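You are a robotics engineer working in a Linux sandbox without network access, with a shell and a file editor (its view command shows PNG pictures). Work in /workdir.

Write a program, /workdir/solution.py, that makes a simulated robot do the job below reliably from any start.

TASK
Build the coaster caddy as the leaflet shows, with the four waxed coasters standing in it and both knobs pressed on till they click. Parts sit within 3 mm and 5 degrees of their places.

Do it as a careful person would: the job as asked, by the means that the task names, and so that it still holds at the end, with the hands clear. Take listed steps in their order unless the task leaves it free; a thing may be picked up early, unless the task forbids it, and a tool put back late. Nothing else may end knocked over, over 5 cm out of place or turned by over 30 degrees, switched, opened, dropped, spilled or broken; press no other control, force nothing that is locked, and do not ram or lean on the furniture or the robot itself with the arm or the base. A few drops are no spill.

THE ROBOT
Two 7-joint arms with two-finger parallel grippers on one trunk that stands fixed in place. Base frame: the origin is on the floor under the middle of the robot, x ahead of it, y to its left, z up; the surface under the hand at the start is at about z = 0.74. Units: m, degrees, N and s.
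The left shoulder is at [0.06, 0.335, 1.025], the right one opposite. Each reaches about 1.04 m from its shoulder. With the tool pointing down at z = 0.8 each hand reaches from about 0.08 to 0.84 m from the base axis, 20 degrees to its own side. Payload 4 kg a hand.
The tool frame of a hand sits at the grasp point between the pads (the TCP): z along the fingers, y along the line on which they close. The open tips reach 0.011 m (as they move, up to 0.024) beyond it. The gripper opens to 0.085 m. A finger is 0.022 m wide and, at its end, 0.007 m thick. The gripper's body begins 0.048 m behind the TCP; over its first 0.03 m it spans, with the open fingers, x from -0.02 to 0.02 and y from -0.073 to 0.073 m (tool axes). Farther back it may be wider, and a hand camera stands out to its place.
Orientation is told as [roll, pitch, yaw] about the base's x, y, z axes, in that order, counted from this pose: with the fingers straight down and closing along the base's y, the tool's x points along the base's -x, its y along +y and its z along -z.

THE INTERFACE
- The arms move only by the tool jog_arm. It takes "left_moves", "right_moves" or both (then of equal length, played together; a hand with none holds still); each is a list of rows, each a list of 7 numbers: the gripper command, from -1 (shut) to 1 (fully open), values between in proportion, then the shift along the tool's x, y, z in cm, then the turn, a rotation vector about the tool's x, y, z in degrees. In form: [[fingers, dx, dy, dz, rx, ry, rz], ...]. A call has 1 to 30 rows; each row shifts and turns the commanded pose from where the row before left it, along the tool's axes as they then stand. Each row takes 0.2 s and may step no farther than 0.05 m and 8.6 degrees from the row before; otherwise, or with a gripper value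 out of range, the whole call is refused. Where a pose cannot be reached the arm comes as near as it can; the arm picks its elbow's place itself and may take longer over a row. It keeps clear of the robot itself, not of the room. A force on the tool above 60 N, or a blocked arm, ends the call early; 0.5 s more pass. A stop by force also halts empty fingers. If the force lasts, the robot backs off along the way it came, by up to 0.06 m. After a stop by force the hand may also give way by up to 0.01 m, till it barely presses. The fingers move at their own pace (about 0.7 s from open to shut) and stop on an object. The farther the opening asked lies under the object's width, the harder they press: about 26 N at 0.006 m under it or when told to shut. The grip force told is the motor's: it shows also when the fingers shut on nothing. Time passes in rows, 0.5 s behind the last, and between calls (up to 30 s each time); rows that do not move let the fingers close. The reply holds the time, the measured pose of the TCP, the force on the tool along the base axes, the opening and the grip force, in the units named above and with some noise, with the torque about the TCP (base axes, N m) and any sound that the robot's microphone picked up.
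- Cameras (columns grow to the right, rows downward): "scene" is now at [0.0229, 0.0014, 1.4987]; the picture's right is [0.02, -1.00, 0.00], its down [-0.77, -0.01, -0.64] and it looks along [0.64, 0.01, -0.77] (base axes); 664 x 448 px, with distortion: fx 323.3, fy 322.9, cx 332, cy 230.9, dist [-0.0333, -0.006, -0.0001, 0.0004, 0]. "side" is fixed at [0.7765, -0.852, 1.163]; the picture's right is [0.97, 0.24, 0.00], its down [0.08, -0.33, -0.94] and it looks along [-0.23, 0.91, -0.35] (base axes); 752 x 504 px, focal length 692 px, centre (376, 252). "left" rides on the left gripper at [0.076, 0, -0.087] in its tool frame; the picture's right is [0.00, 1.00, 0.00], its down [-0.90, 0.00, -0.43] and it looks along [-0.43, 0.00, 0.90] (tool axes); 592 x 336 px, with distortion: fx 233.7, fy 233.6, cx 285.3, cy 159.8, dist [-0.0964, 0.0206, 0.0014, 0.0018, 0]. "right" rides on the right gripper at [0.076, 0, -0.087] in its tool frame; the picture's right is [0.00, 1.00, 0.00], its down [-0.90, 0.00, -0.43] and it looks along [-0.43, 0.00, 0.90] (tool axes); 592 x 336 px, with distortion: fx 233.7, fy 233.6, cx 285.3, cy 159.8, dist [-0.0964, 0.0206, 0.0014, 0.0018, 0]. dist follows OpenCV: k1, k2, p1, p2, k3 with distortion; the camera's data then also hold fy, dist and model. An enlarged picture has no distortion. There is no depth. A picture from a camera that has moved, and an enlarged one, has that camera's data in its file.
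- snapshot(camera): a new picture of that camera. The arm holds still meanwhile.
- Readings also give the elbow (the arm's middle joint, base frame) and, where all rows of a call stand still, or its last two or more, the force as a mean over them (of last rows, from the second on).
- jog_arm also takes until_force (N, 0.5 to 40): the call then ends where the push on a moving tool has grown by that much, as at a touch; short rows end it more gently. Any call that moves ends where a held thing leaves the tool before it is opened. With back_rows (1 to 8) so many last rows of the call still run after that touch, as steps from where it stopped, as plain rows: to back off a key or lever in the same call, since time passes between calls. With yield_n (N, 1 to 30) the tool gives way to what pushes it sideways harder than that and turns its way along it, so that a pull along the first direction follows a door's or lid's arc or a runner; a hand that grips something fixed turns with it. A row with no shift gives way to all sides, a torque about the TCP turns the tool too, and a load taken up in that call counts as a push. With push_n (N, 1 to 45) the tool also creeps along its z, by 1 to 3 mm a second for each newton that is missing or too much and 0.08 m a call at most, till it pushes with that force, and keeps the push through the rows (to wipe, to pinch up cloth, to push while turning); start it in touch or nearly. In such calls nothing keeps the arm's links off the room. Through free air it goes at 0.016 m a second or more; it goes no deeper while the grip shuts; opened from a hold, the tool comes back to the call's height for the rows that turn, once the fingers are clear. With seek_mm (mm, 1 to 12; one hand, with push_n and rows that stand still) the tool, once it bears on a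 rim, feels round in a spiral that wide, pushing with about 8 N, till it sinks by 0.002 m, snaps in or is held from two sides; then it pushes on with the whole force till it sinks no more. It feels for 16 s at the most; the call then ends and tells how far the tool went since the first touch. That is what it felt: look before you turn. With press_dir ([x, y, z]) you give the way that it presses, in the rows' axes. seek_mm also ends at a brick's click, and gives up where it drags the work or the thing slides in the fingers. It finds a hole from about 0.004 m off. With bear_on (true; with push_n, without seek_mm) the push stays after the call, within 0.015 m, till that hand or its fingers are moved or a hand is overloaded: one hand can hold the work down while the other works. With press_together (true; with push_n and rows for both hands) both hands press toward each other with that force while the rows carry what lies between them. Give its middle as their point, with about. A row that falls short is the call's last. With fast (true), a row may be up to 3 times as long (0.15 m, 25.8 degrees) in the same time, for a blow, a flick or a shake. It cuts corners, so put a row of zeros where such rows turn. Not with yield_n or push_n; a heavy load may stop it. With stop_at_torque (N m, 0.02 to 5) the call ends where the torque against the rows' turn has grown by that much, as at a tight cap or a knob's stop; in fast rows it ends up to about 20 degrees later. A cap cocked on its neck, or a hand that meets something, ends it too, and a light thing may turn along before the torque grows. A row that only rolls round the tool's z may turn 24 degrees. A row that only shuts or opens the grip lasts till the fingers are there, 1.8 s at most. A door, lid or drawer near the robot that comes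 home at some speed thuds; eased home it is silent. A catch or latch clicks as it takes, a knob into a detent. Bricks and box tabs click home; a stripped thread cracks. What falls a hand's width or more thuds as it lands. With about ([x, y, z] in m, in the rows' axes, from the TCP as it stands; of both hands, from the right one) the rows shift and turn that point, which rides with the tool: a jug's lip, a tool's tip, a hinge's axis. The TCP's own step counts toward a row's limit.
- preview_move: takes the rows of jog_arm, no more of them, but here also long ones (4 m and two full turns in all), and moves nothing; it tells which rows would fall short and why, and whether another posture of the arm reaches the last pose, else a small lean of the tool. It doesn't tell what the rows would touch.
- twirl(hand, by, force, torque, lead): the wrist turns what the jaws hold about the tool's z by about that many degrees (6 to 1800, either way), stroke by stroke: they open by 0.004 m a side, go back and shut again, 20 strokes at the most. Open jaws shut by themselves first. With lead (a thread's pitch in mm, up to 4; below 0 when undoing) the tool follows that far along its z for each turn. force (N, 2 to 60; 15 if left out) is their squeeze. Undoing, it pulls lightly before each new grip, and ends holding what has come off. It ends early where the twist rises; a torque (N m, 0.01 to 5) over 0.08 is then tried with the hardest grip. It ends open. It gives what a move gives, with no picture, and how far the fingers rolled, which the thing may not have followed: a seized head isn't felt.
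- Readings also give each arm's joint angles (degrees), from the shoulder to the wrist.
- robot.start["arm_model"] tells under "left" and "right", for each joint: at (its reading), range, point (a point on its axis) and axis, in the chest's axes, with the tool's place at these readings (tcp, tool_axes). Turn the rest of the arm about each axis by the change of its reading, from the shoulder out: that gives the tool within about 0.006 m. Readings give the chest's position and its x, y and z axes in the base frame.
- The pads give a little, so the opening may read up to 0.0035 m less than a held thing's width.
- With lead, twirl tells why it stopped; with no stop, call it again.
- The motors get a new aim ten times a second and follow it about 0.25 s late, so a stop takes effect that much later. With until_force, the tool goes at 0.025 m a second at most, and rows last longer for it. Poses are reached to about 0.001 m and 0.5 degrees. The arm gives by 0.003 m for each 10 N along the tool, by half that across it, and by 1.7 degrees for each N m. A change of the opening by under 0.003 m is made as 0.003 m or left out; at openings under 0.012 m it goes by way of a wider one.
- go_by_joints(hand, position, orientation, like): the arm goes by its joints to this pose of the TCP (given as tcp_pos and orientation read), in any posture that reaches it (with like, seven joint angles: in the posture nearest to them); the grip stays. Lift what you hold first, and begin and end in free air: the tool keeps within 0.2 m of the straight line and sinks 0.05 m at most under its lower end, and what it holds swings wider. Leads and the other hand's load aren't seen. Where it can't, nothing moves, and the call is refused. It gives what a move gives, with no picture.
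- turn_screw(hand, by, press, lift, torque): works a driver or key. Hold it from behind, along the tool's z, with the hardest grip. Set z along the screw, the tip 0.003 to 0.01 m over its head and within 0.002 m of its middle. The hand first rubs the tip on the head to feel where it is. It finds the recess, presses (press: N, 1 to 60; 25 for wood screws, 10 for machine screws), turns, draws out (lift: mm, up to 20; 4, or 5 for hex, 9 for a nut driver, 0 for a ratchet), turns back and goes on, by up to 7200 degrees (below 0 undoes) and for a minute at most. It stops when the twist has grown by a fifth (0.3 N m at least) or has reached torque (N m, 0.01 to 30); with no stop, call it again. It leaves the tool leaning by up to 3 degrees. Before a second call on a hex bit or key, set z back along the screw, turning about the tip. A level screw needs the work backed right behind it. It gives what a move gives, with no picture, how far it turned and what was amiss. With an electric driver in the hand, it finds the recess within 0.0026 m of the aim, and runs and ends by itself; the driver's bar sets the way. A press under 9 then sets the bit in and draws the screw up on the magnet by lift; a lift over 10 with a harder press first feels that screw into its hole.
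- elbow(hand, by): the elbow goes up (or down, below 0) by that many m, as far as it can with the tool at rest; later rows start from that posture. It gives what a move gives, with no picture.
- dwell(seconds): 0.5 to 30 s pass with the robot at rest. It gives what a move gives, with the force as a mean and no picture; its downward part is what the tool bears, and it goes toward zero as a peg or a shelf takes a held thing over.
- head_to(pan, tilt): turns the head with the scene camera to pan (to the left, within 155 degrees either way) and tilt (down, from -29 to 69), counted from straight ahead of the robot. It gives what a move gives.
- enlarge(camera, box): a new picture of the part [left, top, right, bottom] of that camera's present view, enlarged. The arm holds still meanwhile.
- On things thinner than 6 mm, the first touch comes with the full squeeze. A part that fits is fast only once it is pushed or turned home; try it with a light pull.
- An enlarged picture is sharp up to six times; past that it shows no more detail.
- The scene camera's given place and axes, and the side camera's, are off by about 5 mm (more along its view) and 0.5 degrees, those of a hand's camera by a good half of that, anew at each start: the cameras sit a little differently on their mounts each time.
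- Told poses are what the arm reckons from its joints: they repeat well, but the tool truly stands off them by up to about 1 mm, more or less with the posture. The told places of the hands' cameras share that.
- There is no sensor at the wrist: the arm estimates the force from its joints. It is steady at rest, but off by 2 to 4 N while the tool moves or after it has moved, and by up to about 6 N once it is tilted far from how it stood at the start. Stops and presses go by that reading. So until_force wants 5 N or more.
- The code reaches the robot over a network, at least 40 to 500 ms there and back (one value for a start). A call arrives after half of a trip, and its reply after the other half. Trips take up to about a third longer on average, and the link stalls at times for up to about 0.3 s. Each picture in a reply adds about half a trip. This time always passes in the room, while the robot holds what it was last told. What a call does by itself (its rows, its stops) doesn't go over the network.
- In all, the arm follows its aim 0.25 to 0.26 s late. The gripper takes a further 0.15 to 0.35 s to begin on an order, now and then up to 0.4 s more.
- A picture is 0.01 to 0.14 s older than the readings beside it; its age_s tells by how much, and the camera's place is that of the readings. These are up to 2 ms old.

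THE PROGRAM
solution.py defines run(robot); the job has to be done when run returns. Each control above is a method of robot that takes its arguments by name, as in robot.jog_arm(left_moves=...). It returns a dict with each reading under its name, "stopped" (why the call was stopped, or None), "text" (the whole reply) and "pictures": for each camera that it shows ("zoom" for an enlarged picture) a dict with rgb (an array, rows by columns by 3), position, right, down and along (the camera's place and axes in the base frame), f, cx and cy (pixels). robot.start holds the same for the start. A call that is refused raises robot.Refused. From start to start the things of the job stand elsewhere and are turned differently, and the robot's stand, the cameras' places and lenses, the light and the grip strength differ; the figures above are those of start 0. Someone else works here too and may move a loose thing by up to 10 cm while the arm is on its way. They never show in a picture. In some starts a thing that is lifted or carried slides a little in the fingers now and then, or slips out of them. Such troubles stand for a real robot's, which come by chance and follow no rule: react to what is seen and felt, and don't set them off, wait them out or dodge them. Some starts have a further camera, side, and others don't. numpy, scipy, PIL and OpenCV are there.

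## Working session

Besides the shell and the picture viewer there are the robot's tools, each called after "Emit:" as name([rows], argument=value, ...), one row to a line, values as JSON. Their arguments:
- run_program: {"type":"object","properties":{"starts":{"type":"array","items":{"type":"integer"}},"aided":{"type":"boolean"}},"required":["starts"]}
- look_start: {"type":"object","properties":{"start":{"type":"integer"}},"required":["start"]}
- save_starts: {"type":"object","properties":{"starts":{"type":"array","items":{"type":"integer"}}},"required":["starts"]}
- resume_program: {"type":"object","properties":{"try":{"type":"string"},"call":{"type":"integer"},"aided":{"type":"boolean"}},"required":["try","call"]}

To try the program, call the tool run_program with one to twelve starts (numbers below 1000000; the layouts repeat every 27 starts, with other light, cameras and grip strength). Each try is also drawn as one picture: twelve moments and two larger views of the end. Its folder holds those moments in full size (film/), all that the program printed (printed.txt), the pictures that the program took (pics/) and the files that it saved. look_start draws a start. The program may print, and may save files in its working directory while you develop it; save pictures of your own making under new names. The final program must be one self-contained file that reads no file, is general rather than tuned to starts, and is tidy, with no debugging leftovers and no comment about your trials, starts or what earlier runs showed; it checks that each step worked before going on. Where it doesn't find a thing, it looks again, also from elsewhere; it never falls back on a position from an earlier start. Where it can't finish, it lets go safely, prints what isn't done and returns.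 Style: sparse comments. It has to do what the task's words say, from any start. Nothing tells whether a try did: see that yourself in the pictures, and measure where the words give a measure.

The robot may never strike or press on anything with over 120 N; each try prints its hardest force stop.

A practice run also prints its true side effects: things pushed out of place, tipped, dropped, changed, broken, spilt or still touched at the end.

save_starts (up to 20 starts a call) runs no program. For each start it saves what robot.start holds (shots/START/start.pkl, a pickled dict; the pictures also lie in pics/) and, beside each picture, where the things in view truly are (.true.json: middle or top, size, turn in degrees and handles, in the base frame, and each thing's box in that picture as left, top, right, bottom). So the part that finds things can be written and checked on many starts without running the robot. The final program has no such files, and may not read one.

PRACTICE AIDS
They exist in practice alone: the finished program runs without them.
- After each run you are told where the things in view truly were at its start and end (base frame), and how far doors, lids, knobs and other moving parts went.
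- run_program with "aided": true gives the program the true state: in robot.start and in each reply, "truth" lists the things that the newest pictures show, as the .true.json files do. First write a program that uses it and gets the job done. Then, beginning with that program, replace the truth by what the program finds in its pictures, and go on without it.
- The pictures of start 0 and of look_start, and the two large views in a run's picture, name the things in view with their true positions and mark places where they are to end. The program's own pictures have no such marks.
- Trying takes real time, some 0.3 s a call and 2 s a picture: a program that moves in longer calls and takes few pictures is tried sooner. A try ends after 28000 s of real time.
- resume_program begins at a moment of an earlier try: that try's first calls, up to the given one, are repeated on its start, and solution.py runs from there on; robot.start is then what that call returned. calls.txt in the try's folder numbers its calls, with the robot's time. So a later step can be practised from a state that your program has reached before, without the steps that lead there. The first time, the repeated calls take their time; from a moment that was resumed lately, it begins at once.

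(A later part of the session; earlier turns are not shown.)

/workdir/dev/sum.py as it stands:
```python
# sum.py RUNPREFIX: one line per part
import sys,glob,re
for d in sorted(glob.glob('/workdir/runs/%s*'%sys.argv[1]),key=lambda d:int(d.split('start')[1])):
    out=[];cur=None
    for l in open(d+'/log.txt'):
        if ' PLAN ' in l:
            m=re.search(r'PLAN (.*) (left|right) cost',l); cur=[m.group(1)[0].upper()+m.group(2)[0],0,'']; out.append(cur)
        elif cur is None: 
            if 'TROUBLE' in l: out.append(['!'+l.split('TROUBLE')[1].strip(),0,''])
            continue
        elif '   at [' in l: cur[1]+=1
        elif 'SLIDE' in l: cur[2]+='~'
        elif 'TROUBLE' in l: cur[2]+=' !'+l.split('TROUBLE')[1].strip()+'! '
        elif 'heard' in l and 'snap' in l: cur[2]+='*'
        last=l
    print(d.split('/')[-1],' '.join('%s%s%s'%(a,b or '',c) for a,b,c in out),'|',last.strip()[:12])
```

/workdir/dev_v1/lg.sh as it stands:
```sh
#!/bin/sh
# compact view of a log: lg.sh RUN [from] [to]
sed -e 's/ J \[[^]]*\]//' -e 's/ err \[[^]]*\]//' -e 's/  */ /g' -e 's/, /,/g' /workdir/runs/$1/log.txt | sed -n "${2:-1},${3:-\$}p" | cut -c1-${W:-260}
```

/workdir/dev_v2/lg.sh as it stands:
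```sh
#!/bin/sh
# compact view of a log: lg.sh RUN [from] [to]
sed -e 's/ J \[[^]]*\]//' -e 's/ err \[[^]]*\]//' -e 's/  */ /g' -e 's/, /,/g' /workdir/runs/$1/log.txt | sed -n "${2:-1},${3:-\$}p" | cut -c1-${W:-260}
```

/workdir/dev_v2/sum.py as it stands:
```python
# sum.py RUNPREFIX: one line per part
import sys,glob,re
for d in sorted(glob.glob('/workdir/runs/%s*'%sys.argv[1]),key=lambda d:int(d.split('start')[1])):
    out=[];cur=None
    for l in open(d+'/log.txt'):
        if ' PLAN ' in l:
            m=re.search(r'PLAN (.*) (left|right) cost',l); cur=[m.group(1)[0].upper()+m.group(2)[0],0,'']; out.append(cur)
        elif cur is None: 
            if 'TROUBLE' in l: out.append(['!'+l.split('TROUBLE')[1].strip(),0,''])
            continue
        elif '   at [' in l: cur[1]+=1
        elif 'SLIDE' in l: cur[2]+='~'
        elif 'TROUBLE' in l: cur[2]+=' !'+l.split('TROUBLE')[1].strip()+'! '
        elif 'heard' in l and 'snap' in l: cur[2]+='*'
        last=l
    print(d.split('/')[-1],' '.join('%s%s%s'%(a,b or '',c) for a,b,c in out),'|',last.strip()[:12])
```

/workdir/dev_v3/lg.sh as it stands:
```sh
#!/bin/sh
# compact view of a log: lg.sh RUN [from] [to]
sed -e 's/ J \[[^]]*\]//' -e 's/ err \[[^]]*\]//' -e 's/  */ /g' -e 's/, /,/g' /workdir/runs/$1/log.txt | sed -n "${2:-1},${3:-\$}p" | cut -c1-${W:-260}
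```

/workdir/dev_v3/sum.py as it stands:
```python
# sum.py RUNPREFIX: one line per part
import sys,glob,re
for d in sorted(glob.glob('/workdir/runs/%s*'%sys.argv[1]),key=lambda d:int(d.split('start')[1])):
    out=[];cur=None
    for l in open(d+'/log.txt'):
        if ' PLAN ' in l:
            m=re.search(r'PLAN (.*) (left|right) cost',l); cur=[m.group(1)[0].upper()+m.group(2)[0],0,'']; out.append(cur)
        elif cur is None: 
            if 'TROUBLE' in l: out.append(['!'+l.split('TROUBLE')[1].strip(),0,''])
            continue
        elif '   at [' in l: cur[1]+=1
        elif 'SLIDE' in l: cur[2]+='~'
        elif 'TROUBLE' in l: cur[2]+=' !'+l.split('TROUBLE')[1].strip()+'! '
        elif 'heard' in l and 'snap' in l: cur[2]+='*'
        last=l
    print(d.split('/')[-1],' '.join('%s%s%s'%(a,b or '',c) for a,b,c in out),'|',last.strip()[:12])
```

Emit:
run_program(starts=[2,19,3,8,11,55,57,58,65,66,62,63], aided=true)

```text
start 2: the program ran to its end; ended at 1454 s after 772 calls; force stops 0; side effects: none; picture: runs/025_start2/film.png
truly, at the start (base frame, m): caddy base middle [0.647, 0.034, 0.75], turned 131.0 degrees; waxed coaster middle [0.45, 0.236, 0.792], turned 45.0 degrees; waxed coaster middle [0.482, 0.204, 0.792], turned 45.0 degrees; waxed coaster middle [0.515, 0.171, 0.792], turned 45.0 degrees; waxed coaster middle [0.547, 0.139, 0.792], turned 45.0 degrees; caddy end piece middle [0.783, -0.098, 0.83], turned -45.0 degrees; caddy rail middle [0.43, -0.032, 0.751], turned -39.0 degrees; caddy end piece middle [0.829, -0.143, 0.83], turned -45.0 degrees; caddy rail middle [0.484, -0.001, 0.751], turned -55.0 degrees; caddy handle bar middle [0.612, -0.143, 0.746], turned -71.0 degrees; caddy knob middle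 [0.736, -0.094, 0.751], turned 158.0 degrees; caddy knob middle [0.894, -0.059, 0.751], turned -170.0 degrees; coaster caddy leaflet middle [0.771, 0.196, 0.873], turned -44.0 degrees; red hose plug middle [0.9, -0.271, 0.747], turned -45.0 degrees; red trainer hose middle [0.881, -0.382, 0.744]
truly, at the end (base frame, m): caddy base middle [0.699, -0.005, 0.75], turned 126.0 degrees; waxed coaster middle [0.45, 0.236, 0.792], turned 45.0 degrees; waxed coaster middle [0.482, 0.204, 0.792], turned 45.0 degrees; waxed coaster middle [0.515, 0.171, 0.792], turned 45.0 degrees; waxed coaster middle [0.547, 0.139, 0.792], turned 45.0 degrees; caddy end piece middle [0.661, 0.048, 0.831], turned -54.0 degrees; caddy rail middle [0.43, -0.032, 0.751], turned -39.0 degrees; caddy end piece middle [0.738, -0.059, 0.831], turned -54.0 degrees; caddy rail middle [0.655, -0.038, 0.787], turned -54.0 degrees; caddy handle bar middle [0.612, -0.143, 0.746], turned -71.0 degrees; caddy knob middle [0.739, -0.097, 0.751], turned 157.0 degrees; caddy knob middle [0.894, -0.059, 0.751], turned -170.0 degrees
Stopped: the right hand was stopped: the pose is out of reach. Not fitted: 2 x rail, 4 x coaster, 1 x handle bar, 2 x knob

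start 19: the program ran to its end; ended at 1586 s after 1158 calls; force stops 0; side effects: none; picture: runs/025_start19/film.png
truly, at the start (base frame, m): caddy base middle [0.65, 0.012, 0.75], turned -145.0 degrees; waxed coaster middle [0.45, 0.236, 0.792], turned 45.0 degrees; waxed coaster middle [0.482, 0.204, 0.792], turned 45.0 degrees; waxed coaster middle [0.515, 0.171, 0.792], turned 45.0 degrees; waxed coaster middle [0.547, 0.139, 0.792], turned 45.0 degrees; caddy end piece middle [0.783, -0.098, 0.83], turned -45.0 degrees; caddy rail middle [0.394, 0.052, 0.751], turned -59.0 degrees; caddy end piece middle [0.829, -0.143, 0.83], turned -45.0 degrees; caddy rail middle [0.443, 0.114, 0.751], turned -30.0 degrees; caddy handle bar middle [0.586, -0.137, 0.746], turned -27.0 degrees; caddy knob middle [0.843, -0.255, 0.751], turned 95.0 degrees; caddy knob middle [0.711, -0.214, 0.751], turned -78.0 degrees; coaster caddy leaflet middle [0.815, 0.163, 0.873], turned -45.0 degrees
truly, at the end (base frame, m): caddy base middle [0.684, 0.027, 0.75], turned -141.0 degrees; waxed coaster middle [0.45, 0.236, 0.792], turned 45.0 degrees; waxed coaster middle [0.482, 0.204, 0.792], turned 45.0 degrees; waxed coaster middle [0.515, 0.171, 0.792], turned 45.0 degrees; waxed coaster middle [0.547, 0.139, 0.792], turned 45.0 degrees; caddy end piece middle [0.637, -0.011, 0.831], turned 39.0 degrees; caddy rail middle [0.65, 0.071, 0.792], turned 39.0 degrees; caddy end piece middle [0.745, 0.086, 0.839], turned 39.0 degrees; caddy rail middle [0.443, 0.114, 0.751], turned -30.0 degrees; caddy handle bar middle [0.586, -0.137, 0.746], turned -27.0 degrees; caddy knob middle [0.843, -0.255, 0.751], turned 95.0 degrees; caddy knob middle [0.711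, -0.214, 0.751], turned -78.0 degrees
Stopped: the rail wasn't found. Not fitted: 2 x rail, 4 x coaster, 1 x handle bar, 2 x knob

start 3: the program ran to its end; ended at 674 s after 313 calls; force stops 0; side effects: none; picture: runs/025_start3/film.png
truly, at the start (base frame, m): caddy base middle [0.526, -0.04, 0.75], turned -169.0 degrees; waxed coaster middle [0.535, 0.299, 0.792], turned 0.0 degrees; waxed coaster middle [0.535, 0.253, 0.792], turned 0.0 degrees; waxed coaster middle [0.535, 0.207, 0.792], turned 0.0 degrees; waxed coaster middle [0.535, 0.161, 0.792], turned 0.0 degrees; caddy end piece middle [0.535, -0.173, 0.83], turned -90.0 degrees; caddy rail middle [0.379, 0.212, 0.751], turned -82.0 degrees; caddy end piece middle [0.535, -0.237, 0.83], turned -90.0 degrees; caddy rail middle [0.436, 0.165, 0.751], turned -76.0 degrees; caddy handle bar middle [0.388, -0.1, 0.746], turned 91.0 degrees; caddy knob middle [0.43, -0.276, 0.751], turned 85.0 degrees; caddy knob middle [0.359, 0.073, 0.751], turned 94.0 degrees; coaster caddy leaflet middle [0.744, -0.008, 0.873], turned -90.0 degrees; red hose plug middle [0.495, -0.378, 0.747], turned -90.0 degrees; red hose plug middle [0.495, -0.432, 0.747], turned -90.0 degrees; red trainer hose middle [0.403, -0.443, 0.744]
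truly, at the end (base frame, m): caddy base middle [0.563, -0.016, 0.75], turned -172.0 degrees; waxed coaster middle [0.601, -0.011, 0.793], turned -82.0 degrees; waxed coaster middle [0.575, -0.015, 0.793], turned -83.0 degrees; waxed coaster middle [0.55, -0.018, 0.793], turned -82.0 degrees; waxed coaster middle [0.524, -0.022, 0.793], turned -82.0 degrees; caddy end piece middle [0.628, -0.007, 0.831], turned -172.0 degrees; caddy rail middle [0.555, 0.039, 0.787], turned -172.0 degrees; caddy end piece middle [0.497, -0.025, 0.831], turned 8.0 degrees; caddy rail middle [0.57, -0.07, 0.787], turned -172.0 degrees; caddy handle bar middle [0.562, -0.015, 0.898], turned -172.0 degrees; caddy knob middle [0.628, -0.007, 0.915], turned 123.0 degrees; caddy knob middle [0.497, -0.025, 0.915], turned 104.0 degrees

start 8: the program ran to its end; ended at 1091 s after 625 calls; force stops 0; side effects: none; picture: runs/025_start8/film.png
truly, at the start (base frame, m): caddy base middle [0.403, -0.169, 0.75], turned -65.0 degrees; waxed coaster middle [0.435, 0.149, 0.792], turned 0.0 degrees; waxed coaster middle [0.435, 0.103, 0.792], turned 0.0 degrees; waxed coaster middle [0.435, 0.057, 0.792], turned 0.0 degrees; waxed coaster middle [0.435, 0.011, 0.792], turned 0.0 degrees; caddy end piece middle [0.435, -0.323, 0.83], turned -90.0 degrees; caddy rail middle [0.256, 0.03, 0.751], turned -84.0 degrees; caddy end piece middle [0.435, -0.387, 0.83], turned -90.0 degrees; caddy rail middle [0.311, 0.041, 0.751], turned 77.0 degrees; caddy handle bar middle [0.249, -0.444, 0.746], turned 93.0 degrees; caddy knob middle [0.46, -0.483, 0.751], turned 130.0 degrees; caddy knob middle [0.324, -0.371, 0.751], turned -129.0 degrees; red hose plug middle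 [0.395, -0.528, 0.747], turned -90.0 degrees; red hose plug middle [0.395, -0.582, 0.747], turned -90.0 degrees; green hose plug middle [0.395, -0.64, 0.747], turned -90.0 degrees; green hose plug middle [0.395, -0.694, 0.747], turned -90.0 degrees
truly, at the end (base frame, m): caddy base middle [0.428, -0.2, 0.75], turned -70.0 degrees; waxed coaster middle [0.435, 0.149, 0.792], turned 0.0 degrees; waxed coaster middle [0.435, 0.103, 0.792], turned 0.0 degrees; waxed coaster middle [0.435, 0.057, 0.792], turned 0.0 degrees; waxed coaster middle [0.435, 0.011, 0.792], turned 0.0 degrees; caddy end piece middle [0.406, -0.138, 0.831], turned -70.0 degrees; caddy rail middle [0.377, -0.219, 0.787], turned -71.0 degrees; caddy end piece middle [0.451, -0.262, 0.831], turned -70.0 degrees; caddy rail middle [0.48, -0.182, 0.787], turned 110.0 degrees; caddy handle bar middle [0.249, -0.444, 0.746], turned 93.0 degrees; caddy knob middle [0.46, -0.483, 0.751], turned 130.0 degrees; caddy knob middle [0.324, -0.371, 0.751], turned -129.0 degrees; green trainer hose middle [0.303, -0.705, 0.744]; red trainer hose middle [0.303, -0.593, 0.744]; green hose plug middle [0.395, -0.694, 0.747], turned -90.0 degrees; green hose plug middle [0.395, -0.64, 0.747], turned -90.0 degrees
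Stopped: the rail wasn't found. Not fitted: 1 x rail, 4 x coaster, 1 x handle bar, 2 x knob

start 11: the program ran to its end; ended at 670 s after 385 calls; force stops 0; side effects: none; picture: runs/025_start11/film.png
truly, at the start (base frame, m): caddy base middle [0.532, 0.032, 0.75], turned -90.0 degrees; waxed coaster middle [0.535, 0.299, 0.792], turned 0.0 degrees; waxed coaster middle [0.535, 0.253, 0.792], turned 0.0 degrees; waxed coaster middle [0.535, 0.207, 0.792], turned 0.0 degrees; waxed coaster middle [0.535, 0.161, 0.792], turned 0.0 degrees; caddy end piece middle [0.535, -0.173, 0.83], turned -90.0 degrees; caddy rail middle [0.372, 0.139, 0.751], turned -92.0 degrees; caddy end piece middle [0.535, -0.237, 0.83], turned -90.0 degrees; caddy rail middle [0.422, 0.196, 0.751], turned -85.0 degrees; caddy handle bar middle [0.393, -0.072, 0.746], turned -61.0 degrees; caddy knob middle [0.51, -0.307, 0.751], turned 37.0 degrees; caddy knob middle [0.515, -0.107, 0.751], turned -90.0 degrees; coaster caddy leaflet middle [0.72, -0.014, 0.873], turned -89.0 degrees; red hose plug middle [0.495, -0.378, 0.747], turned -90.0 degrees; red hose plug middle [0.495, -0.432, 0.747], turned -90.0 degrees; red trainer hose middle [0.403, -0.443, 0.744]
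truly, at the end (base frame, m): caddy base middle [0.533, 0.055, 0.75], turned -90.0 degrees; waxed coaster middle [0.535, 0.299, 0.792], turned 0.0 degrees; waxed coaster middle [0.535, 0.253, 0.792], turned 0.0 degrees; waxed coaster middle [0.535, 0.207, 0.792], turned 0.0 degrees; waxed coaster middle [0.535, 0.161, 0.792], turned 0.0 degrees; caddy end piece middle [0.534, 0.121, 0.831], turned -90.0 degrees; caddy rail middle [0.479, 0.055, 0.787], turned -90.0 degrees; caddy end piece middle [0.533, -0.011, 0.831], turned -90.0 degrees; caddy rail middle [0.588, 0.055, 0.787], turned -90.0 degrees; caddy handle bar middle [0.393, -0.072, 0.746], turned -61.0 degrees; caddy knob middle [0.51, -0.307, 0.751], turned 37.0 degrees; caddy knob middle [0.515, -0.107, 0.751], turned -90.0 degrees
Stopped: the left hand was stopped: the pose is out of reach. Not fitted: 1 x rail, 4 x coaster, 1 x handle bar, 2 x knob
The hands aren't clear: the left hand was stopped: the pose is out of reach

start 55: the program ran to its end; ended at 846 s after 387 calls; force stops 0; side effects: none; picture: runs/025_start55/film.png
truly, at the start (base frame, m): caddy base middle [0.477, -0.079, 0.75], turned 97.0 degrees; waxed coaster middle [0.485, 0.249, 0.792], turned 0.0 degrees; waxed coaster middle [0.485, 0.203, 0.792], turned 0.0 degrees; waxed coaster middle [0.485, 0.157, 0.792], turned 0.0 degrees; waxed coaster middle [0.485, 0.111, 0.792], turned 0.0 degrees; caddy end piece middle [0.485, -0.223, 0.83], turned -90.0 degrees; caddy rail middle [0.315, 0.171, 0.751], turned -84.0 degrees; caddy end piece middle [0.485, -0.287, 0.83], turned -90.0 degrees; caddy rail middle [0.38, 0.125, 0.751], turned 97.0 degrees; caddy handle bar middle [0.321, -0.085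, 0.746], turned 62.0 degrees; caddy knob middle [0.499, -0.403, 0.751], turned 93.0 degrees; caddy knob middle [0.383, -0.26, 0.751], turned 174.0 degrees; coaster caddy leaflet middle [0.687, -0.013, 0.873], turned -93.0 degrees; red hose plug middle [0.445, -0.428, 0.747], turned -90.0 degrees
truly, at the end (base frame, m): caddy base middle [0.46, 0.0, 0.75], turned 95.0 degrees; waxed coaster middle [0.464, -0.038, 0.793], turned 6.0 degrees; waxed coaster middle [0.462, -0.012, 0.793], turned 5.0 degrees; waxed coaster middle [0.46, 0.013, 0.793], turned 5.0 degrees; waxed coaster middle [0.457, 0.039, 0.793], turned 5.0 degrees; caddy end piece middle [0.454, 0.066, 0.831], turned -85.0 degrees; caddy rail middle [0.405, -0.005, 0.787], turned -84.0 degrees; caddy end piece middle [0.467, -0.066, 0.831], turned -85.0 degrees; caddy rail middle [0.515, 0.006, 0.787], turned 96.0 degrees; caddy handle bar middle [0.461, 0.0, 0.898], turned 96.0 degrees; caddy knob middle [0.454, 0.067, 0.915], turned 159.0 degrees; caddy knob middle [0.467, -0.066, 0.915], turned -151.0 degrees; green trainer hose middle [0.353, -0.605, 0.744]

start 57: the program ran to its end; ended at 533 s after 254 calls; force stops 0; side effects: none; picture: runs/025_start57/film.png
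truly, at the start (base frame, m): caddy base middle [0.526, -0.04, 0.75], turned -169.0 degrees; waxed coaster middle [0.535, 0.299, 0.792], turned 0.0 degrees; waxed coaster middle [0.535, 0.253, 0.792], turned 0.0 degrees; waxed coaster middle [0.535, 0.207, 0.792], turned 0.0 degrees; waxed coaster middle [0.535, 0.161, 0.792], turned 0.0 degrees; caddy end piece middle [0.535, -0.173, 0.83], turned -90.0 degrees; caddy rail middle [0.38, 0.212, 0.751], turned -82.0 degrees; caddy end piece middle [0.535, -0.237, 0.83], turned -90.0 degrees; caddy rail middle [0.436, 0.165, 0.751], turned -76.0 degrees; caddy handle bar middle [0.388, -0.1, 0.746], turned 91.0 degrees; caddy knob middle [0.43, -0.276, 0.751], turned 85.0 degrees; caddy knob middle [0.359, 0.073, 0.751], turned 94.0 degrees; red hose plug middle [0.495, -0.378, 0.747], turned -90.0 degrees; coaster caddy leaflet middle [0.744, -0.008, 0.873], turned -90.0 degrees; red hose plug middle [0.495, -0.432, 0.747], turned -90.0 degrees; red trainer hose middle [0.403, -0.443, 0.744]
truly, at the end (base frame, m): caddy base middle [0.567, -0.028, 0.75], turned -175.0 degrees; waxed coaster middle [0.535, 0.299, 0.792], turned 0.0 degrees; waxed coaster middle [0.535, 0.253, 0.792], turned 0.0 degrees; waxed coaster middle [0.535, 0.207, 0.792], turned 0.0 degrees; waxed coaster middle [0.606, 0.082, 0.787], turned -25.0 degrees; caddy end piece middle [0.632, -0.022, 0.831], turned -175.0 degrees; caddy rail middle [0.562, 0.028, 0.787], turned -175.0 degrees; caddy end piece middle [0.501, -0.033, 0.831], turned 4.0 degrees; caddy rail middle [0.571, -0.082, 0.787], turned -175.0 degrees; caddy handle bar middle [0.388, -0.1, 0.746], turned 91.0 degrees; caddy knob middle [0.43, -0.276, 0.751], turned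 85.0 degrees; caddy knob middle [0.359, 0.073, 0.751], turned 94.0 degrees
Stopped: the left hand was stopped: the pose is out of reach. Not fitted: 4 x coaster, 1 x handle bar, 2 x knob
The hands aren't clear: the left hand was stopped: the pose is out of reach

start 58: the program ran to its end; ended at 447 s after 271 calls; force stops 0; side effects: none; picture: runs/025_start58/film.png
truly, at the start (base frame, m): caddy base middle [0.529, -0.089, 0.75], turned 90.0 degrees; waxed coaster middle [0.535, 0.249, 0.792], turned 0.0 degrees; waxed coaster middle [0.535, 0.203, 0.792], turned 0.0 degrees; waxed coaster middle [0.535, 0.157, 0.792], turned 0.0 degrees; waxed coaster middle [0.535, 0.111, 0.792], turned 0.0 degrees; caddy end piece middle [0.535, -0.223, 0.83], turned -90.0 degrees; caddy rail middle [0.354, 0.12, 0.751], turned -108.0 degrees; caddy end piece middle [0.535, -0.287, 0.83], turned -90.0 degrees; caddy rail middle [0.417, 0.179, 0.751], turned -90.0 degrees; caddy handle bar middle [0.388, -0.089, 0.746], turned -105.0 degrees; caddy knob middle [0.499, 0.054, 0.751], turned 51.0 degrees; caddy knob middle [0.379, -0.201, 0.751], turned 13.0 degrees; coaster caddy leaflet middle [0.725, -0.031, 0.873], turned -89.0 degrees; red hose plug middle [0.495, -0.428, 0.747], turned -90.0 degrees; red hose plug middle [0.495, -0.482, 0.747], turned -90.0 degrees; red trainer hose middle [0.403, -0.493, 0.744]
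truly, at the end (base frame, m): caddy base middle [0.538, -0.022, 0.75], turned 96.0 degrees; waxed coaster middle [0.535, 0.249, 0.792], turned 0.0 degrees; waxed coaster middle [0.535, 0.203, 0.792], turned 0.0 degrees; waxed coaster middle [0.535, 0.157, 0.792], turned 0.0 degrees; waxed coaster middle [0.535, 0.111, 0.792], turned 0.0 degrees; caddy end piece middle [0.53, 0.044, 0.831], turned -84.0 degrees; caddy rail middle [0.483, -0.027, 0.787], turned -84.0 degrees; caddy end piece middle [0.545, -0.087, 0.831], turned -84.0 degrees; caddy rail middle [0.417, 0.179, 0.751], turned -90.0 degrees; caddy handle bar middle [0.388, -0.089, 0.746], turned -105.0 degrees; caddy knob middle [0.498, 0.072, 0.751], turned 54.0 degrees; caddy knob middle [0.379, -0.201, 0.751], turned 13.0 degrees
Stopped: the left hand was stopped: the pose is out of reach. Not fitted: 2 x rail, 4 x coaster, 1 x handle bar, 2 x knob
The hands aren't clear: the left hand was stopped: the pose is out of reach

start 65: the program ran to its end; ended at 688 s after 381 calls; force stops 0; side effects: none; picture: runs/025_start65/film.png
truly, at the start (base frame, m): caddy base middle [0.532, 0.032, 0.75], turned -90.0 degrees; waxed coaster middle [0.535, 0.299, 0.792], turned 0.0 degrees; waxed coaster middle [0.535, 0.253, 0.792], turned 0.0 degrees; waxed coaster middle [0.535, 0.207, 0.792], turned 0.0 degrees; waxed coaster middle [0.535, 0.161, 0.792], turned 0.0 degrees; caddy end piece middle [0.535, -0.173, 0.83], turned -90.0 degrees; caddy rail middle [0.372, 0.139, 0.751], turned -92.0 degrees; caddy end piece middle [0.535, -0.237, 0.83], turned -90.0 degrees; caddy rail middle [0.422, 0.196, 0.751], turned -85.0 degrees; caddy handle bar middle [0.393, -0.072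, 0.746], turned -61.0 degrees; caddy knob middle [0.51, -0.307, 0.751], turned 37.0 degrees; caddy knob middle [0.515, -0.107, 0.751], turned -90.0 degrees; coaster caddy leaflet middle [0.72, -0.014, 0.873], turned -89.0 degrees
truly, at the end (base frame, m): caddy base middle [0.533, 0.055, 0.75], turned -90.0 degrees; waxed coaster middle [0.535, 0.299, 0.792], turned 0.0 degrees; waxed coaster middle [0.535, 0.253, 0.792], turned 0.0 degrees; waxed coaster middle [0.535, 0.207, 0.792], turned 0.0 degrees; waxed coaster middle [0.535, 0.161, 0.792], turned 0.0 degrees; caddy end piece middle [0.534, 0.121, 0.831], turned -90.0 degrees; caddy rail middle [0.478, 0.055, 0.787], turned -90.0 degrees; caddy end piece middle [0.533, -0.011, 0.831], turned -90.0 degrees; caddy rail middle [0.588, 0.055, 0.787], turned -90.0 degrees; caddy handle bar middle [0.393, -0.072, 0.746], turned -61.0 degrees; caddy knob middle [0.51, -0.307, 0.751], turned 37.0 degrees; caddy knob middle [0.515, -0.107, 0.751], turned -90.0 degrees
Stopped: the left hand was stopped: the pose is out of reach. Not fitted: 1 x rail, 4 x coaster, 1 x handle bar, 2 x knob
The hands aren't clear: the left hand was stopped: the pose is out of reach

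start 66: the program ran to its end; ended at 648 s after 297 calls; force stops 0; side effects: none; picture: runs/025_start66/film.png
truly, at the start (base frame, m): caddy base middle [0.426, -0.101, 0.75], turned -88.0 degrees; waxed coaster middle [0.435, 0.199, 0.792], turned 0.0 degrees; waxed coaster middle [0.435, 0.153, 0.792], turned 0.0 degrees; waxed coaster middle [0.435, 0.107, 0.792], turned 0.0 degrees; waxed coaster middle [0.435, 0.061, 0.792], turned 0.0 degrees; caddy end piece middle [0.435, -0.273, 0.83], turned -90.0 degrees; caddy rail middle [0.27, 0.106, 0.751], turned -85.0 degrees; caddy end piece middle [0.435, -0.337, 0.83], turned -90.0 degrees; caddy rail middle [0.32, 0.068, 0.751], turned 85.0 degrees; caddy handle bar middle [0.27, -0.127, 0.746], turned -106.0 degrees; caddy knob middle [0.417, -0.402, 0.751], turned 158.0 degrees; caddy knob middle [0.276, -0.25, 0.751], turned 123.0 degrees; coaster caddy leaflet middle [0.637, -0.11, 0.873], turned -92.0 degrees
truly, at the end (base frame, m): caddy base middle [0.433, -0.163, 0.75], turned -91.0 degrees; waxed coaster middle [0.431, -0.202, 0.793], turned -1.0 degrees; waxed coaster middle [0.433, -0.177, 0.793], turned -1.0 degrees; waxed coaster middle [0.433, -0.15, 0.793], turned -1.0 degrees; waxed coaster middle [0.433, -0.125, 0.793], turned -1.0 degrees; caddy end piece middle [0.434, -0.098, 0.831], turned -91.0 degrees; caddy rail middle [0.378, -0.163, 0.787], turned -91.0 degrees; caddy end piece middle [0.432, -0.229, 0.831], turned -91.0 degrees; caddy rail middle [0.488, -0.164, 0.787], turned 89.0 degrees; caddy handle bar middle [0.433, -0.163, 0.898], turned -91.0 degrees; caddy knob middle [0.432, -0.229, 0.915], turned -171.0 degrees; caddy knob middle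 [0.434, -0.098, 0.915], turned 153.0 degrees; green trainer hose middle [0.303, -0.655, 0.744]; red trainer hose middle [0.303, -0.543, 0.744]; green hose plug middle [0.395, -0.644, 0.747], turned -90.0 degrees

start 62: the program ran to its end; ended at 755 s after 375 calls; force stops 0; side effects: none; picture: runs/025_start62/film.png
truly, at the start (base frame, m): caddy base middle [0.403, -0.169, 0.75], turned -65.0 degrees; waxed coaster middle [0.435, 0.149, 0.792], turned 0.0 degrees; waxed coaster middle [0.435, 0.103, 0.792], turned 0.0 degrees; waxed coaster middle [0.435, 0.057, 0.792], turned 0.0 degrees; waxed coaster middle [0.435, 0.011, 0.792], turned 0.0 degrees; caddy end piece middle [0.435, -0.323, 0.83], turned -90.0 degrees; caddy rail middle [0.256, 0.03, 0.751], turned -84.0 degrees; caddy end piece middle [0.435, -0.387, 0.83], turned -90.0 degrees; caddy rail middle [0.311, 0.041, 0.751], turned 77.0 degrees; caddy handle bar middle [0.249, -0.444, 0.746], turned 93.0 degrees; caddy knob middle [0.46, -0.483, 0.751], turned 130.0 degrees; caddy knob middle [0.324, -0.371, 0.751], turned -129.0 degrees; red hose plug middle [0.395, -0.528, 0.747], turned -90.0 degrees; coaster caddy leaflet middle [0.64, -0.114, 0.873], turned -93.0 degrees; red hose plug middle [0.395, -0.582, 0.747], turned -90.0 degrees; red trainer hose middle [0.303, -0.593, 0.744]
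truly, at the end (base frame, m): caddy base middle [0.413, -0.163, 0.75], turned -69.0 degrees; waxed coaster middle [0.435, 0.149, 0.792], turned 0.0 degrees; waxed coaster middle [0.435, 0.103, 0.792], turned 0.0 degrees; waxed coaster middle [0.435, 0.057, 0.792], turned 0.0 degrees; waxed coaster middle [0.435, 0.011, 0.792], turned 0.0 degrees; caddy end piece middle [0.273, -0.145, 0.824], turned 0.0 degrees; caddy rail middle [0.256, 0.03, 0.751], turned -84.0 degrees; caddy end piece middle [0.435, -0.387, 0.83], turned -90.0 degrees; caddy rail middle [0.311, 0.041, 0.751], turned 77.0 degrees; caddy handle bar middle [0.249, -0.444, 0.746], turned 93.0 degrees; caddy knob middle [0.46, -0.483, 0.751], turned 130.0 degrees; caddy knob middle [0.324, -0.371, 0.751], turned -129.0 degrees; green trainer hose middle [0.303, -0.705, 0.744]; red trainer hose middle [0.303, -0.593, 0.744]; green hose plug middle [0.395, -0.694, 0.747], turned -90.0 degrees; green hose plug middle [0.395, -0.64, 0.747], turned -90.0 degrees
Stopped: the end piece didn't go home. Not fitted: 2 x end piece, 2 x rail, 4 x coaster, 1 x handle bar, 2 x knob

start 63: the program ran to its end; ended at 896 s after 427 calls; force stops 0; side effects: none; picture: runs/025_start63/film.png
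truly, at the start (base frame, m): caddy base middle [0.529, -0.095, 0.75], turned 18.0 degrees; waxed coaster middle [0.535, 0.199, 0.792], turned 0.0 degrees; waxed coaster middle [0.535, 0.153, 0.792], turned 0.0 degrees; waxed coaster middle [0.535, 0.107, 0.792], turned 0.0 degrees; waxed coaster middle [0.535, 0.061, 0.792], turned 0.0 degrees; caddy end piece middle [0.535, -0.273, 0.83], turned -90.0 degrees; caddy rail middle [0.349, 0.134, 0.751], turned -93.0 degrees; caddy end piece middle [0.535, -0.337, 0.83], turned -90.0 degrees; caddy rail middle [0.421, 0.125, 0.751], turned -71.0 degrees; caddy handle bar middle [0.379, -0.125, 0.746], turned -90.0 degrees; caddy knob middle [0.675, -0.365, 0.751], turned 61.0 degrees; caddy knob middle [0.468, -0.395, 0.751], turned 156.0 degrees; coaster caddy leaflet middle [0.746, -0.106, 0.873], turned -90.0 degrees; red hose plug middle [0.495, -0.478, 0.747], turned -90.0 degrees; red hose plug middle [0.495, -0.532, 0.747], turned -90.0 degrees; red trainer hose middle [0.403, -0.543, 0.744]
truly, at the end (base frame, m): caddy base middle [0.556, -0.071, 0.75], turned 12.0 degrees; waxed coaster middle [0.594, -0.063, 0.793], turned -79.0 degrees; waxed coaster middle [0.569, -0.069, 0.793], turned -79.0 degrees; waxed coaster middle [0.543, -0.073, 0.793], turned -78.0 degrees; waxed coaster middle [0.518, -0.079, 0.793], turned -78.0 degrees; caddy end piece middle [0.621, -0.058, 0.831], turned -168.0 degrees; caddy rail middle [0.545, -0.016, 0.787], turned 12.0 degrees; caddy end piece middle [0.492, -0.084, 0.831], turned 11.0 degrees; caddy rail middle [0.567, -0.124, 0.787], turned -168.0 degrees; caddy handle bar middle [0.557, -0.07, 0.898], turned -169.0 degrees; caddy knob middle [0.621, -0.058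, 0.915], turned 94.0 degrees; caddy knob middle [0.492, -0.084, 0.915], turned 89.0 degrees; green trainer hose middle [0.403, -0.655, 0.744]
```

```bash
cd /workdir && python3 dev/sum.py 025 | sed -e 's/![a-z ]*couldn.t be taken!//g' | cut -c1-420; n=$(grep -n "PLAN rail" runs/025_start3/log.txt | head -1 | cut -d: -f1); W=200 dev/lg.sh 025_start3 $n $((n+75))
```

```text
025_start2 Er2 Er2 Rr2 !the rail doesn't sit right!  !the rail wasn't found!  !the right hand was stopped: the pose is out of reach!  !the rail wasn't found!  !the rail wasn't found!  !the rail wasn't found!  !the rail wasn't found!  !the rail wasn't found!  !the rail wasn't found!  !the right hand was stopped: the pose is out of reach!  !the right hand was stopped: the pose is out of reach!  | 953 end
025_start3 Er2 Er2 Rr2 !the right hand was stopped: stopped in row 14 (right hand): the force on the tool changed by as much as was asked; the commanded pose now lies on the row's line, as far along as the tool got!  Rr2 Cr4 Cr4 Cl4 Cl16 Hl2 Kl2* Kl2* | 605 end
025_start8 Er2 Er2 Rr~ !the rail slid in the fingers!  Rl2 Rl Rr3 !the right hand was stopped: stopped in row 9 (right hand): the force on the tool changed by as much as was asked; the commanded pose now lies on the row's line, as far along as the tool got!  !the rail wasn't found!  !the rail wasn't found!  !the rail wasn't found!  !the rail wasn't found!  !the rail wasn't found!  !the rail wasn't found!  !the rail w
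025_start11 Er2 Er2 Rr2 !the right hand was stopped: stopped in row 11 (right hand): the force on the tool changed by as much as was asked; the commanded pose now lies on the row's line, as far along as the tool got!  Rl2 !the left hand was stopped: stopped in row 9 (left hand): the force on the tool changed by as much as was asked; the commanded pose now lies on the row's line, as far along as the tool got!  !the le
025_start19 Er2 Er El2 Rl2 !the left hand was stopped: stopped in row 10 (left hand): the force on the tool changed by as much as was asked; the commanded pose now lies on the row's line, as far along as the tool got!  !the rail wasn't found!  !the rail wasn't found!  !the rail wasn't found!  !the rail wasn't found!  !the rail wasn't found!  !the rail wasn't found!  !the rail wasn't found!  !the rail wasn't found!  !
025_start55 Er2 Er2 Rr2 !the right hand was stopped: stopped in row 11 (right hand): the force on the tool changed by as much as was asked; the commanded pose now lies on the row's line, as far along as the tool got!  Rr2 Cr5 Cr4 Cr16 Cr29 Hr2 Kr2* Kr2* | 687 end
025_start57 Er2 Er2 Rr2 !the right hand was stopped: stopped in row 14 (right hand): the force on the tool changed by as much as was asked; the commanded pose now lies on the row's line, as far along as the tool got!  Rr~ !the rail slid in the fingers!  Rr~ !the rail slid in the fingers!  Rr2 Cr !the coaster slipped out!  !the left hand was stopped: the pose is out of reach!  !the left hand was stopped: the pose is o
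025_start58 Er2 Er2 Rr2 !the right hand was stopped: stopped in row 10 (right hand): the force on the tool changed by as much as was asked; the commanded pose now lies on the row's line, as far along as the tool got!  !the rail wasn't found!  !the left hand was stopped: the pose is out of reach!  !the left hand was stopped: the pose is out of reach!  !the left hand was stopped: the pose is out of reach!  !the left ha
025_start62 Er~ !the end piece slid in the fingers!  Er~ !the end piece slid in the fingers!  Er9 !the end piece didn't go home!  Er9 !the end piece didn't go home!  Er9 !the end piece didn't go home!  Er9 !the end piece didn't go home!  Er9 !the end piece didn't go home!  Er9 !the end piece didn't go home!  Er9 !the end piece didn't go home!  Er9 !the end piece didn't go home!  Er9 !the end piece didn't go home!  | 
025_start63 Er2 Er2 Rr~ !the rail slid in the fingers!  Rr2 !the right hand was stopped: stopped in row 13 (right hand): the force on the tool changed by as much as was asked; the commanded pose now lies on the row's line, as far along as the tool got!  Rr2 Cr11 Cr~ !the coaster slid in the fingers!  Cr8 Cr4 Cl5 Hr~ !the handle bar slid in the fingers!  Hr2 Kr !the knob slipped out!  Kl2* Kr~ !the knob slid in the fi
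025_start65 Er2 Er2 Rr2 !the right hand was stopped: stopped in row 12 (right hand): the force on the tool changed by as much as was asked; the commanded pose now lies on the row's line, as far along as the tool got!  Rl~ !the rail slid in the fingers!  Rl~ !the rail slid in the fingers!  Rl2 !the left hand was stopped: stopped in row 10 (left hand): the force on the tool changed by as much as was asked; the commande
025_start66 Er2 Er2 Rr2 Rr2 !the right hand was stopped: stopped in row 11 (right hand): the force on the tool changed by as much as was asked; the commanded pose now lies on the row's line, as far along as the tool got!  Cr5 Cr4 Cl4 Cl4 Hl2 Kl2* Kr2* | 559 end
 98 PLAN rail right cost 3.07 part (391.4 209.0 740.0 | [ 0. 0. 97.7]) grip (-25.0 0.0 29.0 | [ 0. 0. 180.]) rock 0 seat (0.0 55.0 16.0 | [0. 0. 0.]) 0
 99 #49 t99 r 1 [0.461,-0.0528,0.9537] [-0.2,-0.1,-79.0] F [0.5,-0.2,1.9] w 0.0499 
 100 #50 t102 r 8 [0.3956,0.1846,0.8532] [-0.2,-0.4,-82.3] F [1.4,-0.4,3.1] w 0.0853 
 101 #52 snapshot right
 101 fit check_base sup 0.80 m 0.58 n 335 chg [ 0.81 -0.49 0.27 -0.08 -0.16 0.1 ] (526.2 -40.7 760.3 | [-0.1 -0.2 0.1])
 101 fit check_part sup 0.82 m 0.73 n 139 chg [ 2.37 -2.17 -0.21 0.03 -0.09 -0.18] (436.1 164.4 739.8 | [ 0. -0.1 -0.2])
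 101 fit check_part sup 0.84 m 0.77 n 140 chg [ 0.43 -0.32 -0.41 0.04 -0.08 -0.18] (436.2 164.2 739.6 | [ 0. -0.1 -0.2])
 101 fit check_part sup 0.47 m 0.42 n 85 chg [-0.96 1.12 -0.02 0. -0. 0.17] (390.5 210.1 740.0 | [ 0. -0. 0.2])
 101 fit check_part sup 0.80 m 0.81 n 129 chg [0.15 2.57 0. 0. 0.01 0.22] (379.6 211.6 740.0 | [0. 0. 0.2])
 101 fit check_part sup 1.00 m 0.85 n 26 chg [ 3.11 -4.34 -0.76 -0.02 -0. 0. ] (358.5 70.8 739.2 | [-0. -0. 0.])
 101 fit check_part sup 1.00 m 0.86 n 26 chg [-0.91 -0.41 -0.79 -0.02 -0. 0. ] (358.5 70.7 739.2 | [-0. -0. 0.])
 102 #53 t105 r 5 [0.3831,0.1865,0.854] [0.3,0.2,-82.2] F [0.9,-0.3,2.2] w 0.0255 
 104 #54 t109 r 17 {'until_force': 10} [0.3825,0.1865,0.7678] [0.3,0.1,-82.3] F [1.0,-0.4,1.5] w 0.0255 
 105 #55 t110 r 2 [0.3828,0.1861,0.7676] [0.2,-0.2,-81.9] F [1.7,-0.1,1.0] w 0.0099 
 106 #57 snapshot right
 107 NOTE pushes [(-1,'(420.3 -5.1 808.9 | [ 0. 12. -169.1])'),(1,'(607.0 31.0 811.0 | [ 0. 0. -169.1])')]
 111 #58 t117 r 26 [0.4573,0.053,0.8175] [0.0,-0.3,-168.9] F [-0.3,-1.5,0.2] w 0.0099 
 113 #60 snapshot right
 113 held [ 1.00 ] weight 2.08
 113 fit sight sup 0.98 m 0.91 n 62 chg [-0. -0.07 -0. 0.01 -0. 0.06] (457.0 53.0 817.3 | [-180. 0.3 11.1])
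 113 fit check_base sup 0.91 m 0.68 n 431 chg [-0.96 1.14 -0.86 -0.17 0.17 0.17] (525.2 -39.5 759.1 | [-0.2 0.2 0.2])
 113 HELD true-believed [ 0.9 -0.1 0.3] tilt 0
 114 #61 t120 r 4 [0.4681,0.0457,0.8289] [-0.1,-0.3,-168.8] F [1.5,-2.2,0.9] w 0.0099 
 115 #62 t123 r 13 {'until_force': 9} [0.4857,0.0086,0.8416] [0.0,-0.3,-168.8] F [1.6,0.0,1.4] w 0.0099 
 117 #64 snapshot right
 117 held [ 1.00 ] weight 2.08
 117 fit sight sup 0.98 m 0.88 n 62 chg [-0. 0. -0. 0. -0. 0.01] (485.8 8.5 842.0 | [-180. 0.2 11.2])
 117 fit check_base sup 0.91 m 0.68 n 374 chg [ 0.37 -0.13 -0.57 -0.08 -0.04 -0.12] (525.6 -39.7 759.4 | [-0.1 -0. -0.1])
 117 HELD true-believed [ 0.1 0.5 -0.4] tilt 0
 118 #65 t126 r 7 {'until_force': 7} [0.4864,0.0085,0.8262] [0.0,-0.3,-168.8] F [1.4,-0.6,3.2] w 0.0099 
 118 at [ 0.35 -0.12] h 14.6
 121 #66 t131 r 18 {'until_force': 7} [0.4862,0.009,0.8115] [0.0,-0.2,-168.8] F [2.1,-0.4,3.6] w 0.0099 STOP stopped in row 18 (right hand): F
 121 at [0.3 0.41] h -0.1
 122 #67 t132 r 2 [0.4863,0.009,0.8115] [0.0,-0.2,-168.8] F [2.3,-0.2,3.2] w 0.022 
 123 #68 t134 r 9 [0.4857,0.0089,0.8818] [-0.1,-0.2,-168.8] F [2.5,-1.5,1.0] w 0.022 
 124 #69 t136 r 2 [0.4859,0.0091,0.882] [-0.1,-0.2,-168.8] F [2.4,-1.7,0.8] w 0.0 
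 125 #70 t138 r 9 [0.4097,-0.0071,0.8599] [0.1,11.8,-168.9] F [2.4,0.3,-0.2] w 0.0 
 126 #71 t141 r 11 {'until_force': 9} [0.4098,-0.0072,0.8191] [0.2,12.1,-169.0] F [0.5,-0.8,2.4] w 0.0 
 129 #72 t144 r 13 {'until_force': 9} [0.4208,-0.0048,0.8085] [0.2,12.0,-169.0] F [-1.7,-0.1,1.1] w 0.0 
 131 #73 t147 r 9 [0.41,-0.0066,0.8602] [0.1,12.1,-169.0] F [1.8,-1.1,1.6] w 0.0 
 131 #74 t148 r 2 [0.4099,-0.0067,0.8597] [0.2,12.1,-169.0] F [1.9,-1.0,1.6] w 0.0 
 135 #75 t152 r 14 {'until_force': 10} [0.5004,0.0153,0.8566] [0.8,2.7,-169.7] F [-1.2,0.5,1.4] w 0.0 STOP stopped in row 14 (right hand): F
 135 TROUBLE the right hand was stopped: stopped in row 14 (right hand): the force on the tool changed by as much as was asked; the commanded pose now lies on the row's line,as far along as the tool g
 137 #76 preview every row is in reach
 138 #77 t154 r 6 [0.4999,0.0154,0.957] [0.5,2.5,-169.5] F [2.3,0.3,-0.1] w 0.0 
 141 #78 t159 r 21 [0.4378,0.0565,0.9523] [-0.2,-29.7,-30.0] F [0.8,0.1,0.7] w 0.0853 
 143 #80 snapshot right
 144 #81 preview every row is in reach
 144 #82 t161 r 1 [0.4379,0.0565,0.9526] [-0.1,-29.7,-30.2] F [1.0,0.3,1.0] w 0.0853 
 147 #83 t167 r 27 [0.5421,-0.0522,0.9619] [-13.7,-16.4,154.6] F [0.8,-0.8,1.8] w 0.0853 
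 148 #84 t169 r 5 [0.561,-0.072,0.9634] [0.1,-30.0,120.1] F [-0.5,-2.6,1.2] w 0.0853 
 152 #86 snapshot right
 152 #87 preview every row is in reach
 152 #88 t171 r 1 [0.5608,-0.0731,0.9627] [0.1,-30.0,120.1] F [-0.6,-1.3,1.6] w 0.0853 
 154 #89 t174 r 14 [0.5115,0.014,0.9293] [0.3,0.0,-150.1] F [1.7,-1.9,2.7] w 0.0853 
 156 #91 snapshot right
 157 #92 preview every row is in reach
 157 #93 t177 r 3 [0.5109,0.0137,0.9808] [0.2,0.0,-150.2] F [0.7,-0.3,0.4] w 0.0853 
 161 #94 t183 r 26 [0.4731,-0.008,0.9801] [0.0,-15.1,30.1] F [2.3,-0.4,1.7] w 0.0853 
 163 #96 snapshot right
 163 fit check_base sup 0.26 m 0.17 n 716 chg [ 0.34 0.66 -0.19 0.04 0.04 -0.36] (525.9 -39.0 759.8 | [ 0. 0. -0.4])
 163 fit check_base sup 0.33 m 0.23 n 717 chg [ 2.52 -0.3 0.43 0.1 -0.17 0.52] (552.1 -34.0 760.4 | [ 0.1 -0.2 -1.1])
 164 fit check_base sup 0.86 m 0.68 n 616 chg [-0.78 1.9 0.26 0.18 -0.08 -0.12] (561.1 -32.0 760.3 | [ 0.2 -0.1 -0.1])
 164 fit check_base sup 0.85 m 0.63 n 694 chg [-0.76 -1.3 -0.38 -0.05 0.23 0.07] (560.3 -33.3 759.6 | [-0. 0.2 0.1])
 164 fit check_base sup 0.87 m 0.65 n 581 chg [ 1.73 0.58 -0.01 0.12 0.06 0.08] (562.0 -32.7 760.0 | [0.1 0.1 0.1])
 168 locate score 0.37 match 0.68 n 488 (553.6 21.1 777.5 | [0.1 0.2 8.3])
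 168 LOCATED rail True loose [] fitted 3
 168 truth [([0.554,0.021,0.787],-172.0,0),([0.436,0.165,0.751],-76.0,0)]
 168 STATE at call 96
 174 #97 preview every row is in reach
 174 PLAN rail right cost 2.11 part (436.2 164.2 740.0 | [ 0. 0. 103.9]) grip (4.4 -0.0 32.0 | [ 0. -12. 180.]) rock 9 seat (0.0 -55.0 16.0 | [0. 0. 0.]) 0
 175 #98 t192 r 1 [0.4732,-0.0079,0.9799] [0.1,-15.0,30.1] F [2.8,-0.9,1.5] w 0.0853 
 177 #99 t196 r 16 [0.424,0.1654,0.8807] [8.9,-11.6,-78.1] F [0.7,-1.5,0.5] w 0.0853 
 179 #101 snapshot right
 179 fit check_base sup 0.83 m 0.60 n 532 chg [-1.11 -1.27 0.32 -0.07 0.07 -0.24] (560.9 -34.0 760.3 | [-0.1 0.1 -0.2])
 179 fit check_part sup 0.98 m 0.82 n 114 chg [ 1.61 -2.75 -0.13 -0.05 0.01 -0.17] (387.6 -101.9 739.9 | [-0. 0. -0.2])
```

```bash
cd /workdir && for d in runs/025_*; do awk -v r=$(basename $d) '/ PLAN /{k=$3; n++} /SLIDE|held \[/{s=$0; sub(/^ *[0-9]+ +/,"",s); pend=s; next} /snapshot/{p=$2} /HELD true/{ h=$0; sub(/.*believed \[/,"",h); sub(/\].*/,"",h); split(h,a," "); split(pend,b," "); if (a[1]^2+a[2]^2+a[3]^2>4 || b[3]<0.95 || b[6]<0.8) print r,n,k,p,pend,"|",h, $NF }' $d/log.txt; done | sed -e 's/  */ /g' | grep -v "start62 [4-9]\|start62 1[01]"
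```

```text
025_start11 1 end #20 held [ 1.00 ] weight 6.80 | 1.1 -0.7 -1.9 0
025_start19 1 end #19 held [ 0.91 ] weight 5.84 | -1.5 -1.1 -0.6 0
025_start19 3 end #59 held [ 0.96 ] weight 1.98 | -6.3 -0.8 13.3 0
025_start2 2 end #41 held [ 0.82 ] weight 4.18 | -0.6 -0.5 -1. 0
025_start3 1 end #19 held [ 1.00 ] weight 7.15 | -1.2 0.8 -1.6 0
025_start3 4 rail #112 held [ 0.93 ] weight 3.39 | 1.2 -0.1 0.5 0
025_start3 5 coaster #139 held [ 0.77 ] weight 3.24 | -0.1 -0.2 -0.6 88
025_start3 5 coaster #143 held [ 0.77 ] weight 3.24 | -0.4 0.3 -0.1 88
025_start55 5 coaster #197 held [ 0.77 ] weight 3.11 | -0.2 0.1 0.2 92
025_start55 6 coaster #222 held [ 0.75 ] weight 2.97 | 0.1 0. -0.1 91
025_start57 2 end #40 held [ 0.89 ] weight 7.32 | -0. 0.4 -1.1 0
025_start57 4 rail #110 SLIDE [ 0.36 ] weight 3.85 | -0.7 -0.7 -2. 0
025_start57 5 rail #131 SLIDE [ 0.00 ] weight 2.06 | -0. -0.4 -2. 0
025_start62 1 end #22 SLIDE [ 0.00 ] weight 6.55 | 1.5 0.3 -3.5 0
025_start62 2 end #41 SLIDE [ 0.00 ] weight 2.82 | 11.4 0.3 6.3 3
025_start62 3 end #60 held [ 0.99 ] weight 3.06 | 1.5 0.6 12.9 0
025_start62 3 end #67 held [ 0.99 ] weight 3.06 | 2.3 0.3 13. 0
025_start62 3 end #74 held [ 1.00 ] weight 3.06 | 1.6 0.6 13.2 0
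025_start63 3 rail #63 SLIDE [ 0.50 ] weight 1.96 | 0.3 0.6 -0.2 0
025_start63 6 coaster #158 held [ 0.74 ] weight 2.80 | -2.9 -0.4 -4.2 88
025_start63 7 coaster #188 SLIDE [ 0.47 ] weight 3.15 | -3.2 0.5 -3.2 88
025_start63 11 handle #292 SLIDE [ 0.20 ] weight 11.07 | -0.1 0.3 -3.6 0
025_start63 15 knob #396 SLIDE [ 0.17 ] weight 10.01 | 0.6 0.9 2.9 0
025_start63 16 knob #416 held [ 0.76 ] weight 10.02 | 0.3 0.7 0.3 0
025_start65 4 rail #160 SLIDE [ 0.04 ] weight 1.99 | 0.8 0.2 -2.3 0
025_start65 5 rail #181 SLIDE [ 0.00 ] weight 1.98 | 0.5 0.7 -2.8 0
025_start66 1 end #20 held [ 1.00 ] weight 6.90 | -1.7 0.4 -1.4 0
025_start66 8 coaster #214 held [ 0.77 ] weight 3.34 | 0.3 0. -0. 90
025_start66 9 handle #243 held [ 0.72 ] weight 11.16 | 0.1 -0.2 -0.2 0
025_start8 1 end #20 held [ 0.89 ] weight 7.38 | 0.1 -0.3 -1.1 0
025_start8 2 end #41 held [ 0.77 ] weight 7.35 | 0.9 0.2 -1.4 0
025_start8 3 rail #62 SLIDE [ 0.50 ] weight 2.02 | -0.2 -0.3 -0.3 0
025_start8 6 rail #125 held [ 0.50 ] weight 2.04 | 0.3 -0.1 -1.8 1
```

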